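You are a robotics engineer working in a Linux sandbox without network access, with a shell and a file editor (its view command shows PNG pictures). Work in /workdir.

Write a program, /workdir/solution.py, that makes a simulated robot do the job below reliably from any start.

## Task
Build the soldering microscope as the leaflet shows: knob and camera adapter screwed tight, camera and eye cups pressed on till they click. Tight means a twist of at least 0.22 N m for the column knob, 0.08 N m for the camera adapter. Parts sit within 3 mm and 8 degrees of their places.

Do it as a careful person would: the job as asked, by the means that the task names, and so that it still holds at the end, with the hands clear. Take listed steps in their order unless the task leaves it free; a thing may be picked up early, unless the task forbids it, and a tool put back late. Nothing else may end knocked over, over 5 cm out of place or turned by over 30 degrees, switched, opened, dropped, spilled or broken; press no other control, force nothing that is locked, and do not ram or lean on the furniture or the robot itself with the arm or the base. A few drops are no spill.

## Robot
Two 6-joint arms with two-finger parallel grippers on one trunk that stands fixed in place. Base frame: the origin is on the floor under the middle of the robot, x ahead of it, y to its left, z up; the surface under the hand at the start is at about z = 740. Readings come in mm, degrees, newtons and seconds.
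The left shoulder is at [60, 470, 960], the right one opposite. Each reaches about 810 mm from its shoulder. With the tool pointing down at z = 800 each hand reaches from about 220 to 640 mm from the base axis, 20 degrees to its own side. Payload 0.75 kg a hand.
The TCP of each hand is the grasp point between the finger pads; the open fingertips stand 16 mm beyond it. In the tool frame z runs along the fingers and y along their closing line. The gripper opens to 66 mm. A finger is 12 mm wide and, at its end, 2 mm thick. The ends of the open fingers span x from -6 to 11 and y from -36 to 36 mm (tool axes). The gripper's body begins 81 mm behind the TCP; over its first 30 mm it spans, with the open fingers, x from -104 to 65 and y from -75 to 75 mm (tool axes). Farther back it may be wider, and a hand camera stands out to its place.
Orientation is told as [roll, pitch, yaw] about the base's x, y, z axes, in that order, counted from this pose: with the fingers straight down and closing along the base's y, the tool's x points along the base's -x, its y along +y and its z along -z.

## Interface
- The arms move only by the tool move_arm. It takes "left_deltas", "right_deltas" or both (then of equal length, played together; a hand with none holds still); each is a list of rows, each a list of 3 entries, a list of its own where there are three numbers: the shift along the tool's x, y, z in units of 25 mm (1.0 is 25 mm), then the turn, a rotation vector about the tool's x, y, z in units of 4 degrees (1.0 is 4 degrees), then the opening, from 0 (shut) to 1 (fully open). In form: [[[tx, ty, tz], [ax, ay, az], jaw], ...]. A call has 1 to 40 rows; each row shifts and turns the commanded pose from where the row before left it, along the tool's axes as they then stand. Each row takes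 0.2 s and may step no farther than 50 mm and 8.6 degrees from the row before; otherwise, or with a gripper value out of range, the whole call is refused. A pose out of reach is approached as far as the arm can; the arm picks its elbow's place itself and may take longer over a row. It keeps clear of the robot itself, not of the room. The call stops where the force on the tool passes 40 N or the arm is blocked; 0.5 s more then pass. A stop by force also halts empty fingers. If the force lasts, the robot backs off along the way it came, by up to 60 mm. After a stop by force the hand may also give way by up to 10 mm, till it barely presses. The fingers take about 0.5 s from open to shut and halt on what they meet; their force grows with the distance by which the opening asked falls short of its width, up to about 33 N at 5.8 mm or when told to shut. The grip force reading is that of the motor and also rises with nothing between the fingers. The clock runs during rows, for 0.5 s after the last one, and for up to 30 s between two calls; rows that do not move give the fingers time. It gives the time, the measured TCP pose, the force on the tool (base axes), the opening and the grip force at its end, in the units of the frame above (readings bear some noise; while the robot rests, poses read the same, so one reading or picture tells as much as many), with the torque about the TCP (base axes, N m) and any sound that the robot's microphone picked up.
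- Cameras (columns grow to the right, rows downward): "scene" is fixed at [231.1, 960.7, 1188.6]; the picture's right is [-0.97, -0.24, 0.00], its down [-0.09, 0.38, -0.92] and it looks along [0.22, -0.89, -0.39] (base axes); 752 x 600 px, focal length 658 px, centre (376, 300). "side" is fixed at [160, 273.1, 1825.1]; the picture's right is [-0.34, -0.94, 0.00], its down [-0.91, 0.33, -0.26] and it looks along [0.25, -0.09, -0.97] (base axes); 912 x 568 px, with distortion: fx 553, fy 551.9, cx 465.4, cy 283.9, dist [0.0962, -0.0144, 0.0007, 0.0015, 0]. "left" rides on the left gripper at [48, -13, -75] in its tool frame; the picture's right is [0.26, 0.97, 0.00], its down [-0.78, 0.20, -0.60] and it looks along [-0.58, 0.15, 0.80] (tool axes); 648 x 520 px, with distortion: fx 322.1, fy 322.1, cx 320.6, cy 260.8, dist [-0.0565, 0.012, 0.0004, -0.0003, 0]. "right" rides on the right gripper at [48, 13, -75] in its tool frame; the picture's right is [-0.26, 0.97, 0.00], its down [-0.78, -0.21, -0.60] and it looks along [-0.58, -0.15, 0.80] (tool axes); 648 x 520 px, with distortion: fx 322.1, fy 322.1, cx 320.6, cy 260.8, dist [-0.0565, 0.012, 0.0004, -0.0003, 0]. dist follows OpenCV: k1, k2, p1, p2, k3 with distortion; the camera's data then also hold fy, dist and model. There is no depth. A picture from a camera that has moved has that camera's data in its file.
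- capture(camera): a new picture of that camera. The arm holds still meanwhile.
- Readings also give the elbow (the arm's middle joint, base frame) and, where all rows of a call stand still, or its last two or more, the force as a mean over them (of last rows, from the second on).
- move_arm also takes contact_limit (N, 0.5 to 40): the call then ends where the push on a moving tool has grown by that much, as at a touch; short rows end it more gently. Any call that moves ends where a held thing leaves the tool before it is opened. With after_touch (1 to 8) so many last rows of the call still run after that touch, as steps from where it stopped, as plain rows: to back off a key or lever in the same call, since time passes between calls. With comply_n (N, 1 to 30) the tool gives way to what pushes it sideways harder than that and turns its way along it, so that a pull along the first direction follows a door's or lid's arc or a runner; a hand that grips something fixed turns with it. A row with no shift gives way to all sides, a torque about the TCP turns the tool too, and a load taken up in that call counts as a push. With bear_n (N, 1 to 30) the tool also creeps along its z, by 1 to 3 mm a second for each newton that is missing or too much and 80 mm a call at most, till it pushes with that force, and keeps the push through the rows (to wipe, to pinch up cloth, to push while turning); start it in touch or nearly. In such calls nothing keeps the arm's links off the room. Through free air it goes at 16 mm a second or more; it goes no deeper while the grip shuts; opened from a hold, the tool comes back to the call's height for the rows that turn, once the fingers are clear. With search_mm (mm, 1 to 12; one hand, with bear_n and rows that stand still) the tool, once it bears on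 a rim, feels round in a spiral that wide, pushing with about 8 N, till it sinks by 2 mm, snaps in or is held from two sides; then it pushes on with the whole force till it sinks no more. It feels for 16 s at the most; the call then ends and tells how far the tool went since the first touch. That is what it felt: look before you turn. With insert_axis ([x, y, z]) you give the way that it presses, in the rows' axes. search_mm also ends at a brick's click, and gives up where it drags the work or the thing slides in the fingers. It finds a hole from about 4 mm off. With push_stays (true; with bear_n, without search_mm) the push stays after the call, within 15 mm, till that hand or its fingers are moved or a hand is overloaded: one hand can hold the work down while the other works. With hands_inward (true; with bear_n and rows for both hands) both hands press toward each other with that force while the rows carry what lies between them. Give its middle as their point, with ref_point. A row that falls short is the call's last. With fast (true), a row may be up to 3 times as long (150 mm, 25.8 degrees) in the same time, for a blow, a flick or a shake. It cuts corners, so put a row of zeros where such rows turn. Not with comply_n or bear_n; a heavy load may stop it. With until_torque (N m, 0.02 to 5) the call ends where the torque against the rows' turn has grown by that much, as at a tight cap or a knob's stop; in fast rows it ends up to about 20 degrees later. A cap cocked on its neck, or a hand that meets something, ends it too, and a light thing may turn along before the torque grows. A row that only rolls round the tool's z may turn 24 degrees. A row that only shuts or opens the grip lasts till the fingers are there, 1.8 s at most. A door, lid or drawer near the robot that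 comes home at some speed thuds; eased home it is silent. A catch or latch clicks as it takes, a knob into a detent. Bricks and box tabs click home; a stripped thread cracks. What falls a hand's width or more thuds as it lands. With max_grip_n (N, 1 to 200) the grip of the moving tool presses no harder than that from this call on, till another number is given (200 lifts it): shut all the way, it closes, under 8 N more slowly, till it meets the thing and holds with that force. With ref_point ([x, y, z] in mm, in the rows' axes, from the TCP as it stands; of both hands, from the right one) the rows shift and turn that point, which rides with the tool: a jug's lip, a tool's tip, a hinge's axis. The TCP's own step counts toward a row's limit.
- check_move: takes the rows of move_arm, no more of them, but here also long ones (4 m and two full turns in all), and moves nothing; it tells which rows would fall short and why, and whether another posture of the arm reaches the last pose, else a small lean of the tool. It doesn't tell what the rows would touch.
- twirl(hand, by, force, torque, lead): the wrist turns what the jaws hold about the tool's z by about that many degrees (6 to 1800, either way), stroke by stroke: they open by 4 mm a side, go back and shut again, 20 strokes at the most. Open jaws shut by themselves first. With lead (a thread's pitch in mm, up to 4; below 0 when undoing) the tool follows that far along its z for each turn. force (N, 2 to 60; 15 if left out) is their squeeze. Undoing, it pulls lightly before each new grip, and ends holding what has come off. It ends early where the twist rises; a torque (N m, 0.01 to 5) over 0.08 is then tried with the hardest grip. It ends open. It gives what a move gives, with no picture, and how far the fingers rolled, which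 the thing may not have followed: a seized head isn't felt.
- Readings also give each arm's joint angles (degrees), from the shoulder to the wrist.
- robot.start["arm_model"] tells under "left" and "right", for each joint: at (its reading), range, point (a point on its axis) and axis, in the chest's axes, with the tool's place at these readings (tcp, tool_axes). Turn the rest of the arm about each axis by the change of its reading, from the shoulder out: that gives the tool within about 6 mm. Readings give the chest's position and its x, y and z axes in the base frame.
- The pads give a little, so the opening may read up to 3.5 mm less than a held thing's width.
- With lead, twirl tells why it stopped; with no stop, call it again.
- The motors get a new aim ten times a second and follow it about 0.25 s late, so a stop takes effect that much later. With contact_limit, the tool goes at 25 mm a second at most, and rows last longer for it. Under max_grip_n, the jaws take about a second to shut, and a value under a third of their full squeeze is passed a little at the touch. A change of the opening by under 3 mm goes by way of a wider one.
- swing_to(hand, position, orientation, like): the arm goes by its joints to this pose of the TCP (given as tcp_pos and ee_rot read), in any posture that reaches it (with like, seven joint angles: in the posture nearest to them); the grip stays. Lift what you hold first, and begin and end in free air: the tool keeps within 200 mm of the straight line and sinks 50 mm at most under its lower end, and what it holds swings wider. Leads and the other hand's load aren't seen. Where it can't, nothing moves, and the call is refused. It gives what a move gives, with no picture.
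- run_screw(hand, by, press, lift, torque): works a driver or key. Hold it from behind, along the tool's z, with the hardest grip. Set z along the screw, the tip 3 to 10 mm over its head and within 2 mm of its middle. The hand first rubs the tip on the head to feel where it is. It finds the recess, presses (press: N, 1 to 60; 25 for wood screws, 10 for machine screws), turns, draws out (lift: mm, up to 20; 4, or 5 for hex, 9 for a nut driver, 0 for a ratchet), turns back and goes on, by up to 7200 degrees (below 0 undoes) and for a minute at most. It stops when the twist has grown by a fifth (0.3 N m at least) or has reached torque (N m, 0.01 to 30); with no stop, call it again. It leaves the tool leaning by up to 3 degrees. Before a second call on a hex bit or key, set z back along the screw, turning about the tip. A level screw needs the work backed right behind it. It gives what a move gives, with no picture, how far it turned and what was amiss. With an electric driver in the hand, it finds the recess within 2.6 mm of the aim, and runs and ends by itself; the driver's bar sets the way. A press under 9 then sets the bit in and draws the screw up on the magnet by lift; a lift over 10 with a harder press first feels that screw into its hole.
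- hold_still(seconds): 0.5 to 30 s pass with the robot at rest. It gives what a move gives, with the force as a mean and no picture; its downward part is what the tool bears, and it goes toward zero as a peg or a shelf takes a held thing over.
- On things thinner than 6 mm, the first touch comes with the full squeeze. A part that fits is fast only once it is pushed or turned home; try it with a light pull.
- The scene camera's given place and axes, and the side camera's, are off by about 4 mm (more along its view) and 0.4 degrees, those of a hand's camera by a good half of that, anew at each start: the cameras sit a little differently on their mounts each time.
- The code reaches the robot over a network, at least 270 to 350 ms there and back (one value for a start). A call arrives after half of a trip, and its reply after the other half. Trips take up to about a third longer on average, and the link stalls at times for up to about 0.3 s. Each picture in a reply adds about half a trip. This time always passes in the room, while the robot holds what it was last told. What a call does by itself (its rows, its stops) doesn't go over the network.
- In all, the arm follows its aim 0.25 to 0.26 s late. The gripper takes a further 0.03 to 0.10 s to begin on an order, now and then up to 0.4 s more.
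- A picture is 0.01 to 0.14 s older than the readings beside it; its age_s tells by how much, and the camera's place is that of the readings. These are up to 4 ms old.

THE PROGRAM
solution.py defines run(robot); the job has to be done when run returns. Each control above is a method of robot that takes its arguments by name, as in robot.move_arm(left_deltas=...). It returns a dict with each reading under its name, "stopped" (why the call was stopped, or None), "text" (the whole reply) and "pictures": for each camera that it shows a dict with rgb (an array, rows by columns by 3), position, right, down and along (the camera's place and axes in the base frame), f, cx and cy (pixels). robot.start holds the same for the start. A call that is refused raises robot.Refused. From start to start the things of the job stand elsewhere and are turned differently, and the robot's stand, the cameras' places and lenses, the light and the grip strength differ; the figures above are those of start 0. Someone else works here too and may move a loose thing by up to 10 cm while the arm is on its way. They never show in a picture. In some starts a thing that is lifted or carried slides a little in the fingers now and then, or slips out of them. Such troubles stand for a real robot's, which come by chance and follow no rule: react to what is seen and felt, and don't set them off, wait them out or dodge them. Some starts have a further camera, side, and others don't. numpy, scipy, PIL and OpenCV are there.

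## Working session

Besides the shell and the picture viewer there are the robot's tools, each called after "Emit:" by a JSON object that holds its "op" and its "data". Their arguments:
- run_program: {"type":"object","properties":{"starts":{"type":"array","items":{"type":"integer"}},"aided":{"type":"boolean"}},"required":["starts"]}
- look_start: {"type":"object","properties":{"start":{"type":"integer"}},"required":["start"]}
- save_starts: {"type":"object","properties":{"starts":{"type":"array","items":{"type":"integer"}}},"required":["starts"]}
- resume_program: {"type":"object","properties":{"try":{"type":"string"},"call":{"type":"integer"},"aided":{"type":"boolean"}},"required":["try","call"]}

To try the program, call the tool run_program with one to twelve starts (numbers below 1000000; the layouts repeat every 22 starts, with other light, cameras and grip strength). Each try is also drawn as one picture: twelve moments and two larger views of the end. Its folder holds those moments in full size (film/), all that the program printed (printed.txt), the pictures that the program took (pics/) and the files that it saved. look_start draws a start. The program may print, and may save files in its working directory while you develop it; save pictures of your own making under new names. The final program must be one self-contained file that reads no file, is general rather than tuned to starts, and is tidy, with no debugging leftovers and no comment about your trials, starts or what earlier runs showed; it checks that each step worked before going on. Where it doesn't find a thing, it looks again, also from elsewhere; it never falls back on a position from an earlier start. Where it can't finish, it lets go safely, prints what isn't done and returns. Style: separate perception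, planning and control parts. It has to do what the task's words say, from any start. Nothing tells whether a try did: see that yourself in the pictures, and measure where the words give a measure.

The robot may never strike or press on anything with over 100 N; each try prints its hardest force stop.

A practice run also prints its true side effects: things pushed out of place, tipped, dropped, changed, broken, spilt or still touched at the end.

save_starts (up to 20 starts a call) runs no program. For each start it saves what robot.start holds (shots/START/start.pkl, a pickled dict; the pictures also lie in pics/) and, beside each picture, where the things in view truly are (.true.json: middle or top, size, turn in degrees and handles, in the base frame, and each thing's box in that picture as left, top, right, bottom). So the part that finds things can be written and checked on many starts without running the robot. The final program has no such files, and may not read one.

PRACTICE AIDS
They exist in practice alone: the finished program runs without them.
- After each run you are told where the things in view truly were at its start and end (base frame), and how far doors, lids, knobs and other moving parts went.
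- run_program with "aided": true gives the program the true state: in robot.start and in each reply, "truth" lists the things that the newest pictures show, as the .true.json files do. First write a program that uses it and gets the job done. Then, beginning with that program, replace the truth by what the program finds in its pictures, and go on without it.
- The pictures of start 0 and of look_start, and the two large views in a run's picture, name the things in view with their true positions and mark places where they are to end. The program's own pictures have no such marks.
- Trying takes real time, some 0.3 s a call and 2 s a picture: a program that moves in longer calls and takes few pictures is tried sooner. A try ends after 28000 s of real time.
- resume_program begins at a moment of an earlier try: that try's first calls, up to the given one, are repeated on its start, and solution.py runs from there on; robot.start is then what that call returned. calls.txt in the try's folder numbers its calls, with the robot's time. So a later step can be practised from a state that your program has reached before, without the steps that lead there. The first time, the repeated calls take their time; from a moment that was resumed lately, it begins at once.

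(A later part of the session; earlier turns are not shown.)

```bash
cd /workdir && cat src/e_paths.py src/g_control.py src/h_task.py dev/c.py dev/rec.py dev/load.py solution.py dev/s6.py dev/s4.py
```

```text
# ======================================================================================
# Planning: reach, clearance, routes and places to look from
# ======================================================================================

SAFE_LOW = np.array([-170.0, -60.0, 24.0, -165.0, 12.0, -165.0])
SAFE_HIGH = np.array([170.0, 67.0, 150.0, 165.0, 120.0, 165.0])
PARKED = np.array([-22.0, -8.0, 84.0, 0.0, 92.0, 0.0])
TRAVEL_GAP = 24.0


def aimed(hand, point, lean, swing_=0.0, roll=0.0):
    """Tool axes that lean away from the shoulder by `lean`, swung about the vertical and rolled."""
    away = point - shoulder(hand)
    return rot_z(math.degrees(math.atan2(away[1], away[0])) + swing_) @ rot_y(-lean) @ TOOL_DOWN @ rot_z(roll)


def awkwardness(q):
    """Cost of a posture near the arm's limits or near a stretched elbow or wrist."""
    room = np.minimum(q - SAFE_LOW, SAFE_HIGH - q)
    return float((np.maximum(1 - room / [20, 6, 25, 70, 22, 60], 0) ** 2).sum())


class Space:
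    """The room as one arm meets it, with its fingers at some opening and perhaps a load (points, tool frame)."""

    def __init__(self, calibration, obstacles, opening=FULL_OPENING, load=None):
        self.calibration, self.hand, self.obstacles = calibration, calibration.hand, obstacles
        self.fingers = both_fingers(FINGER_SKIN, opening)
        self.rough = np.concatenate([self.fingers[::3], BODY_SKIN] + ([] if load is None else [load[::2]]))

    def reach(self, T):
        """Joint readings for a tool pose, or None where the arm cannot take it with room to spare."""
        q = self.calibration.joints(T)
        return q if q is not None and (q > SAFE_LOW).all() and (q < SAFE_HIGH).all() else None

    def arm_gap(self, q, limit=40.0):
        return self.obstacles.distance(link_points(self.hand, q), limit + LINK_RADIUS).min() - LINK_RADIUS

    def gap(self, q, limit=40.0):
        """Least distance of the arm, the hand and its load from the obstacles."""
        points = apply(self.calibration.tool(q), self.rough)
        return min(self.obstacles.distance(points, limit).min(), self.arm_gap(q, limit))

    def is_free(self, start, end, gaps):
        """Whether the joints' straight way keeps its distance; `gaps` is what the two ends leave."""
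        travel = np.abs(end - start) @ [11, 11, 8, 2.5, 3.5, 2]
        done = 0.0
        while done < travel:
            need = min(TRAVEL_GAP, gaps[0] - 3 + 0.08 * done, gaps[1] - 3 + 0.08 * (travel - done))
            gap = self.gap(start + (end - start) * done / travel, 70.0)
            if gap < need:
                return False
            done += max(1.3 * (gap - need), 16.0)
        return True

    def withdrawn(self, q, rise, back):
        T = self.calibration.tool(q)
        inward = unit((shoulder(self.hand) - T[:3, 3]) * [1, 1, 0])
        return q if rise == back == 0 else self.calibration.joints(shifted(T, rise * UP + back * inward))

    def route(self, start, goal):
        """Joint postures from start to goal with free ways between them; None if there are none."""
        escapes = ((0, 0), (45, 0), (40, 45), (100, 50), (10, 100), (170, 110), (260, 190))

        def exits(q):
            own, found = self.gap(q), []
            for rise, back in escapes:
                via = self.withdrawn(q, rise, back)
                if via is not None and (via > JOINT_LOW + 2).all() and (via < JOINT_HIGH - 2).all() and via[4] > 6 \
                        and np.abs(via - q).max() < 75 and self.is_free(q, via, (own, TRAVEL_GAP + 3)):
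                    found.append((math.hypot(rise, back), via, self.gap(via)))
            return found

        if self.is_free(start, goal, (self.gap(start), self.gap(goal))):
            return [start, goal]
        for a, b in sorted(itertools.product(exits(start), exits(goal)), key=lambda pair: pair[0][0] + pair[1][0]):
            if self.is_free(a[1], b[1], (a[2], b[2])):
                return [start, a[1], b[1], goal]
        return None

    def lookout(self, point, distance, direction, near):
        """A free posture, not far from `near`, whose camera sees a point clear of the fingers along some direction."""
        mount, options = self.calibration.mount, []
        sight = mount[:3, :3] @ unit([0, -0.36, 1])
        for lean, swing_, roll in itertools.product(range(-10, 71, 10), (-40, -20, 0, 20, 40), range(-120, 121, 30)):
            axes = aimed(self.hand, point, lean, swing_, roll)
            T = pose(point - axes @ (sight * distance + mount[:3, 3]), axes)
            q = joints_for(self.hand, T)
            if q is not None:
                cost = angle_between(axes @ sight, direction) / 12 + np.abs(q - near).sum() / 130 + awkwardness(q)
                options.append((cost, len(options), T))
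        for _, _, T in sorted(options)[:60]:
            q = self.reach(T)
            if q is not None and self.gap(q) > TRAVEL_GAP + 6:
                return q
        return None
# ======================================================================================
# Control: moving soft arms with friction to where they should be
# ======================================================================================

STILL = ([0.0, 0.0, 0.0], [0.0, 0.0, 0.0])
PLAY = np.array([0.25, 0.6, 0.48, 0.2, 0.14, 0.36])
STIFFNESS = np.array([1.2, 3.0, 3.3, 0.5, 0.45, 0.17])


class Setback(Exception):
    """A step went wrong in a way that another attempt may mend."""


def eased(length):
    """Shares of a way of `length` full rows at which rows end, with a gentle start and stop."""
    steps = np.array([0.4, 0.8] + [1.0] * max(math.ceil(length - 2.4), 0) + [0.7, 0.35, 0.15])
    return np.cumsum(steps) / steps.sum()


class Arm:
    """One arm with its gripper and camera.

    A joint stays put while its command lies within its play of it, and trails the command by that much while
    it moves. `slack` is the command less the reading; leading each move by the play makes small moves exact.
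    """

    def __init__(self, robot, hand):
        self.robot, self.hand = robot, hand
        self.calibration = Calibration(hand)
        self.play, self.slack, self.jaw = PLAY.copy(), np.zeros(6), 1.0
        self.held, self.in_hand = None, None
        self.read(robot.start)

    def settle_on(self, T):
        """Refines the coarse joint readings so that they give the finer reading of the tool's pose."""
        for _ in range(3):
            now, points, axes = chain(self.hand, self.q)
            change = np.c_[np.radians(np.cross(axes, now[:3, 3] - points)), 3 * axes]
            gap = twist_between(now, T) * [1, 1, 1, 3, 3, 3]
            self.q = self.q + np.linalg.solve(change @ change.T + 0.02 * np.eye(6), change @ gap)

    def read(self, reply):
        roll, pitch, yaw = reply[f"{self.hand}_ee_rot"]
        self.q = np.delete(np.array(reply[f"{self.hand}_joint angles"], float), 2)
        self.settle_on(pose(reply[f"{self.hand}_tcp_pos"], rot_z(yaw) @ rot_y(pitch) @ rot_x(roll) @ TOOL_DOWN))
        self.opening = float(reply[f"{self.hand}_opening"])
        self.force = np.array(reply[f"{self.hand}_wrist_force"], float)
        self.torque = np.array(reply[f"{self.hand}_wrist_torque"], float)
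        self.stopped, self.text = reply.get("stopped"), reply.get("text", "")

    @property
    def tool(self):
        return self.calibration.tool(self.q)

    def picture(self):
        """A new view from the hand's camera, whose pose is still the motors' reading."""
        view = View(self.robot.capture(camera=self.hand)["pictures"][self.hand])
        before = self.q
        self.settle_on(view.pose @ inverse(nominal_mount(self.hand)))
        self.slack = self.slack + before - self.q
        view.blockers = finger_blockers(inverse(self.calibration.mount), self.opening)
        return view

    def send(self, commands, rest=2, **options):
        """Plays commanded joint postures as rows, then some rows at rest."""
        rows, command = [], self.q + self.slack
        before = forward(self.hand, command)
        for command in commands:
            after = forward(self.hand, command)
            step = inverse(before) @ after
            turn = vec_of(step[:3, :3])
            count = max(1, math.ceil(norm(step[:3, 3]) / 48), math.ceil(norm(turn) / 8.3))
            rows += [((rot_vec(-turn * k / count) @ step[:3, 3] / (25 * count)).tolist(), (turn / (4 * count)).tolist())
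                     for k in range(count)]
            before = after
        rows = [[*row, self.jaw] for row in rows + [STILL] * rest]
        for first in range(0, len(rows), 40):
            self.read(self.robot.move_arm(**{f"{self.hand}_deltas": rows[first:first + 40]}, **options))
            if self.stopped:
                break
        self.slack = np.zeros(6) if self.stopped else command - self.q
        if self.held is not None:
            self.held.pose = self.tool @ self.in_hand

    def lead(self, postures):
        """For each posture in turn, the slack with which each joint gets there; a joint at rest is eased."""
        slacks, before, slack = [], self.q, np.clip(self.slack, -self.play, self.play)
        for q in postures:
            moving = np.abs(q - before) > 0.004
            slack = np.where(moving, np.sign(q - before) * self.play, np.clip(slack, -0.6 * self.play, 0.6 * self.play))
            slacks.append(slack)
            before = np.where(moving, q, before)
        return np.array(slacks)

    def follow(self, postures, **options):
        """Moves through joint postures in free air, and learns the joints' play from short moves."""
        start, old, slacks = self.q, self.slack, self.lead(postures)
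        self.send(np.array(postures) + slacks, **options)
        if self.stopped:
            return
        way = np.sign(slacks[-1]) * (np.abs(slacks[-1]) >= self.play)
        if np.abs(postures[-1] - start).max() < 4:
            excess = (self.q - postures[-1]) * way * (np.abs(slacks[-1] - old) > 0.9 * self.play)
            self.play = np.clip(self.play - 0.25 * excess, 0.5 * PLAY, 1.5 * PLAY)
        arrived = (way != 0) & ((self.q - start) * way > 0.04) | (np.abs(postures[-1] - start) > 4) & (way != 0)
        self.slack = np.where(arrived, way * self.play, np.clip(self.slack, -self.play, self.play))

    def travel(self, corners_, pace=1.0):
        """Moves through the corners of a route, straight in joint space between them."""
        dense = np.concatenate([np.linspace(a, b, 12, endpoint=False) for a, b in zip(corners_, corners_[1:])]
                               + [corners_[-1][None]])
        tools = [forward(self.hand, q) for q in dense]
        steps = np.array([twist_between(a, b) for a, b in zip(tools, tools[1:])])
        rows = np.max([np.linalg.norm(steps[:, :3], axis=1) / 36, np.linalg.norm(steps[:, 3:], axis=1) / 7,
                       np.abs(np.diff(dense, axis=0)).max(1) / 8], 0) / pace
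        length = np.r_[0, np.cumsum(rows + 1e-9)]
        places = eased(length[-1]) * length[-1]
        self.follow(np.array([np.interp(places, length, column) for column in dense.T]).T)

    def postures_along(self, poses):
        """Joint readings for true tool poses that lead on from where the tool is."""
        here = self.calibration.joints(self.tool)
        postures = [self.calibration.joints(T) for T in poses]
        if here is None or any(q is None for q in postures):
            raise Setback(f"the {self.hand} arm cannot reach that far")
        return np.array(postures) + (self.q - here if np.abs(self.q - here).max() < 1 else 0)

    def line(self, goal, step):
        """Tool poses on the straight way to a goal, at most `step` mm apart."""
        start = self.tool
        twist = twist_between(start, goal)
        length = max(norm(twist[:3]), 4 * norm(twist[3:])) / step
        shares = eased(length) if length > 2 else np.array([0.45, 0.85, 1.0])
        return [nudged(start, twist * share) for share in shares]

    def glide(self, goal, step=14.0, **options):
        """Moves the tool straight to a pose through free air."""
        self.follow(self.postures_along(self.line(goal, step)), **options)

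    def reach(self, goal, within=0.5, tries=5, point=(0, 0, 0)):
        """Corrects the tool's pose till a point of it is within so many mm of where the goal has it."""
        for _ in range(tries):
            tool = self.tool
            if norm(apply(tool, point) - apply(goal, point)) < within and norm(twist_between(tool, goal)[3:]) < 0.25 + within / 2:
                return True
            target = self.postures_along([goal])[0]
            _, points, axes = chain(self.hand, self.q)
            lever = np.maximum(np.linalg.norm(np.cross(axes, apply(tool, point) - points), axis=1), 60)
            target = np.where(np.radians(np.abs(target - self.q)) * lever < 0.3 * within, self.q, target)
            count = max(2, math.ceil(norm(twist_between(tool, goal)[:3]) / 6) + 1)
            self.follow([self.q + (target - self.q) * (1 - (1 - k / count) ** 2) for k in range(1, count + 1)])
        return False

    def set_jaw(self, opening, rest=3, **options):
        self.jaw = float(np.clip(opening / FULL_OPENING, 0, 1))
        self.send([], rest=rest, **options)
# ======================================================================================
# The job: looking round, and building step by step
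# ======================================================================================


class Workshop:
    """The two arms and what they know of the table; one arm works while the other is parked."""

    def __init__(self, robot):
        self.robot, self.world = robot, World()
        self.arms = {hand: Arm(robot, hand) for hand in HANDS}

    def space(self, arm, without=()):
        """The room as an arm meets it now."""
        load = None if arm.held is None else apply(arm.in_hand, arm.held.kind.skin)
        obstacles = self.world.obstacles([arm.held, *without])
        return Space(arm.calibration, obstacles, max(arm.opening, arm.jaw * FULL_OPENING), load)

    def go(self, arm, q):
        """Takes an arm to a joint posture by a free route."""
        route = self.space(arm).route(arm.q, q)
        if route is None:
            raise Setback(f"the {arm.hand} arm finds no free way")
        arm.travel(route, pace=1.0 if arm.held is None else 0.75)
        if arm.stopped:
            raise Setback(f"the {arm.hand} arm was stopped on its way: {arm.stopped}")

    def park(self, arm):
        if np.abs(arm.q - PARKED).max() > 6:
            self.go(arm, PARKED)

    def take_arm(self, hand):
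        """The arm of that side, with the other one out of its way."""
        self.park(self.arms[OTHER[hand]])
        return self.arms[hand]

    def fixed_views(self, fresh=False):
        names = [name for name in self.robot.start["pictures"] if name not in HANDS]
        return [View((self.robot.capture(camera=name) if fresh else self.robot.start)["pictures"][name]) for name in names]

    def look(self, arm, things=()):
        """Takes a picture, and fits the hand's camera and the given things to it."""
        view = arm.picture()
        return view, self.interpret(arm, view, arm.q, things)

    def interpret(self, arm, view, q, things=()):
        calibration, world = arm.calibration, self.world
        change = calibration.place(view, q)
        expected, landmarks = view.pose, [world.mat, world.stand]
        if arm.held is not None:
            arm.held.pose = calibration.tool(q) @ arm.in_hand
        fit = Fit([view], landmarks + list(things), world, arm.held if arm.held in things else None).run()
        found = sum(fit.support[mark] * fit.seen[mark] for mark in landmarks)
        view.is_placed = found > max(25, 0.5 * sum(fit.seen[mark] for mark in landmarks))
        if view.is_placed:
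            calibration.learn(change, twist_between(expected, view.pose), view.cov, fit.cov_of(view))
            view.cov = fit.cov_of(view)
        return fit

    def locate_stand(self):
        """Finds the mat with the stand on it; its pose then anchors everything else."""
        views = self.fixed_views()
        where = find_mat(views)
        if where is None:
            raise Setback("the mat is not in sight")
        both = Thing(Kind("mat and stand", slab(MAT_X, (-MAT_Y, MAT_Y), (0, MAT_TOP), 8, BROWN, GREEN) + stand_pieces()),
                     where, spread((8, 8, 0), (0, 0, 1.5)))
        Fit(views, [both], self.world).run()
        self.world.mat.pose = self.world.stand.pose = both.pose

    def survey(self):
        """Looks over the whole table with both hands; returns the views."""
        world = self.world
        behind = apply(world.stand.pose, (COLUMN_X + 90, 0, 0))[0]
        world.clutter = [Solid.of(box((190, 1300), (-1200, 1200), (TABLE_Z, TABLE_Z + 85), WOOD)
                                  + box((behind, 1300), (-1200, 1200), (TABLE_Z, TABLE_Z + 280), WOOD))]
        views = []
        for hand in HANDS:
            arm, side = self.take_arm(hand), SIDE[hand]
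            spots = [((0, 40 * side), 360), ((-50, 0), 330)]
            for row, y in enumerate((80, 200, 320, 450)):
                spots += [((x, y * side), 265 + x / 8) for x in (-140, 20, 180)[::1 - 2 * (row % 2)]]
            shots = []
            for index, (spot, distance) in enumerate(spots):
                point = apply(world.mat.pose, (*spot, 15))
                direction = unit(point - shoulder(hand)) * [0.5, 0.5, 0] + rot_z(140 * index) @ [0.25, 0, -1]
                q = self.space(arm).lookout(point, distance, direction, arm.q)
                if q is not None:
                    self.go(arm, q)
                    shots.append((arm.picture(), arm.q))
            arm.calibration.mount = fit_mount(hand, [(view, arm.opening) for view, _ in shots[::3]])
            for view, q in shots:
                view.blockers = finger_blockers(inverse(arm.calibration.mount), arm.opening)
                self.interpret(arm, view, q)
            views += [view for view, _ in shots]
        return views
import os; os.environ['OMP_NUM_THREADS']='1'; os.environ['OPENBLAS_NUM_THREADS']='1'
import sys; sys.path.insert(0,'/workdir/dev')
import load as L; L.load(); globals().update({k:v for k,v in L._ns.items() if not k.startswith('_')})
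from rec import *
from mont import mont
cv2.setNumThreads(1)
np.set_printoptions(precision=2,suppress=True,linewidth=200)
def TT(r,h):
    a,b,c=r[h+'_ee_rot']; return pose(r[h+'_tcp_pos'],rot_z(c)@rot_y(b)@rot_x(a)@TOOL_DOWN)
def fmt(a,w=6,p=2): return ''.join(f'{x:{w}.{p}f}' for x in a)
import json
def truth(s):
    seen={}
    for f in sorted(glob.glob(f'/workdir/shots/{s%22}/pics/*.true.json')):
        for t in json.load(open(f))['things']: seen[(t['name'],tuple(t['centre']))]=t
    return list(seen.values())
def kind_of(n): return [k for k in KIT if k.name in n and not(k is CAMERA)][0]
# dev-only: records calls, replays them offline
import pickle,time,glob,json,cv2,numpy as np,os
class Rec:
    def __init__(s,robot): s._r=robot; s.start=robot.start; s.Refused=robot.Refused; s.log=[('start',{},s._strip(robot.start),0)]; s.t=0
    def _strip(s,r):
        o={k:v for k,v in r.items() if k!='pictures'}
        o['pictures']={c:{**p,'rgb':cv2.imencode('.png',np.asarray(p['rgb']),[cv2.IMWRITE_PNG_COMPRESSION,1])[1]} for c,p in (r.get('pictures') or {}).items()}
        with open('log.pk','ab') as f: pickle.dump((getattr(s,'_last',('start',{})),o),f)
        return None
    def __getattr__(s,n):
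        f=getattr(s._r,n)
        def g(**k):
            t=time.time(); r=f(**k); s.t+=time.time()-t; s._last=(n,k); s.log.append((n,time.time()-t,s._strip(r))); return r
        return g
def readlog(d,pics=True):
    out=[]
    with open(d+'/log.pk','rb') as f:
        while True:
            try: (n,k),r=pickle.load(f)
            except EOFError: return out
            out.append((n,k,r))
def unpack(r): return {**r,'pictures':{c:{**p,'rgb':cv2.imdecode(p['rgb'],1)} for c,p in r['pictures'].items()}}
class End(BaseException): pass
class Replay:
    class Refused(Exception): pass
    def __init__(s,d,i=0): s.L=readlog(d); s.start=unpack(s.L[0][2]); s.i=i
    def __getattr__(s,n):
        def g(**k):
            j=s.i+1
            if n=='capture':
                while j<len(s.L) and s.L[j][0]!='capture': j+=1
            elif j<len(s.L) and s.L[j][0]=='capture': return unpack([l for l in s.L[:j] if l[0]!='capture'][-1][2])
            if j>=len(s.L): raise End()
            s.i=j; return unpack(s.L[j][2])
        return g
import glob,os,sys,json,pickle,time
_ns=globals()
def load(*names):
    fs=['/workdir/src/head.py']+[f for f in sorted(glob.glob('/workdir/src/?_*.py')) if not names or any(os.path.basename(f).startswith(n) for n in names)]
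    for p in fs: exec(compile(open(p).read(),p,'exec'),_ns)
import sys; sys.path.insert(0,'/workdir/dev')
from c import *
def run(robot):
    rb=Rec(robot); w=Workshop(rb); w.locate_stand(); views=w.survey()
    w.park(w.arms['right']); fv=w.fixed_views(True)
    pickle.dump((w.world.mat.pose,views,fv,{h:a.calibration for h,a in w.arms.items()}),open('views.pkl','wb'))
    print(len(views),sum(v.is_placed for v in views))
from c import *
from s4 import draw
def crops(views,p,n=4,half=60,w=None):
    c=[]
    for v in views:
        uv=v.project(np.array(p,float)); r=unit(np.array(p,float)-v.eye)[None]
        if v.inside(uv,10) and np.isinf(v.blocked_depth(r))[0]: c.append((v.pixel_size(p),len(c),v,uv))
    out=[]
    for px,_,v,uv in sorted(c)[:n]:
        h=int(half/px); im=v.image[...,::-1].copy() if w is None else draw(w,[v])[0]
        out.append(cv2.resize(cv2.getRectSubPix(im,(2*h,2*h),tuple(map(float,uv))),(240,240),interpolation=cv2.INTER_CUBIC))
    return out+[np.zeros((240,240,3),np.uint8)]*(n-len(out))
if __name__=='__main__':
    ims=[]
    for s,p,h in((12,(272,-272,758),40),(12,(652,-156,747),60),(12,(675,-70,747),120),(12,(550,459,748),60),(16,(784,450,751),60),(20,(762,-306,759),60),(21,(779,-303,759),60),(8,(580,-578,768),60)):
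        M,views,fv,cal=pickle.load(open(f'../runs/012_start{s}/views.pkl','rb')); ims+=crops(views,p,4,h)
    mont(ims,'../view/a.png',8)
from c import *
import time,resource
def report(w,s,found):
    T=truth(s); bad=0
    off=np.median([min([np.array(x['centre'])-t.middle for x in T],key=norm) for t in w.parts if t.pose is not None],0)
    for t in w.parts:
        if t.pose is None: print('  MISSING',t.kind.name); continue
        c=[x for x in T if kind_of(x['name']) is t.kind]; g=found[t]
        rest=[i for i,r in enumerate(t.kind.rests) if r is g.looks.rest][0]; tilt=angle_between(t.pose[:3,:3]@g.looks.rest[2],UP)
        d=min([norm(np.array(x['centre'])-t.middle-off) for x in c],default=-1)
        if d>3 or (d<0 and (rest or tilt>5)) or g.support<.62 or '-v' in sys.argv: print(f'  {t.kind.name:15s} rest {rest} tilt {tilt:3.0f} d {d:5.1f} share {g.share:.2f} score {g.score:6.0f}',t.middle.round(),f'sup {g.support:.2f}')
def draw(w,views,n=12):
    ims=[]
    for v in views:
        im=v.image[...,::-1].copy()
        for t in w.things()[2:]:
            if v.inside(v.project(apply(t.pose,t.kind.skin))).any():
                e=Edges(v,t.solid,w.solids([t]),2,900)
                for u in e.uv: cv2.circle(im,(int(u[0]*4),int(u[1]*4)),2,(255,0,255),-1,shift=2)
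        ims.append(im)
    return ims
if __name__=='__main__':
  for s in map(int,[a for a in sys.argv[1:] if a.isdigit()]):
    M,views,fv,cal=pickle.load(open(f'../runs/012_start{s}/views.pkl','rb'))
    w=World(); w.mat.pose=w.stand.pose=M; t0=time.time()
    F=Finder(views,w); t1=time.time(); F.find_leaflet(); F.find_cloths(); t2=time.time(); found=F.find(w.parts); t3=time.time()
    print(s,'time',round(t1-t0,1),round(t2-t1,1),round(t3-t2,1),'leaflet',apply(inverse(M),w.leaflet.pose[:3,3]).round(),round(yaw_of(w.leaflet.pose)),'cloths',len(w.clutter),'MB',resource.getrusage(0).ru_maxrss//1024)
    report(w,s,found); pickle.dump(([t.pose for t in [w.mat,w.stand,w.leaflet]+w.parts],w.clutter,cal),open(f'world{s}.pkl','wb'))
    if '-d' in sys.argv: mont(draw(w,[views[i] for i in (3,6,9,12,17,18,20,21,22,24,25,26)]),'../view/a.png',4,.75)
```

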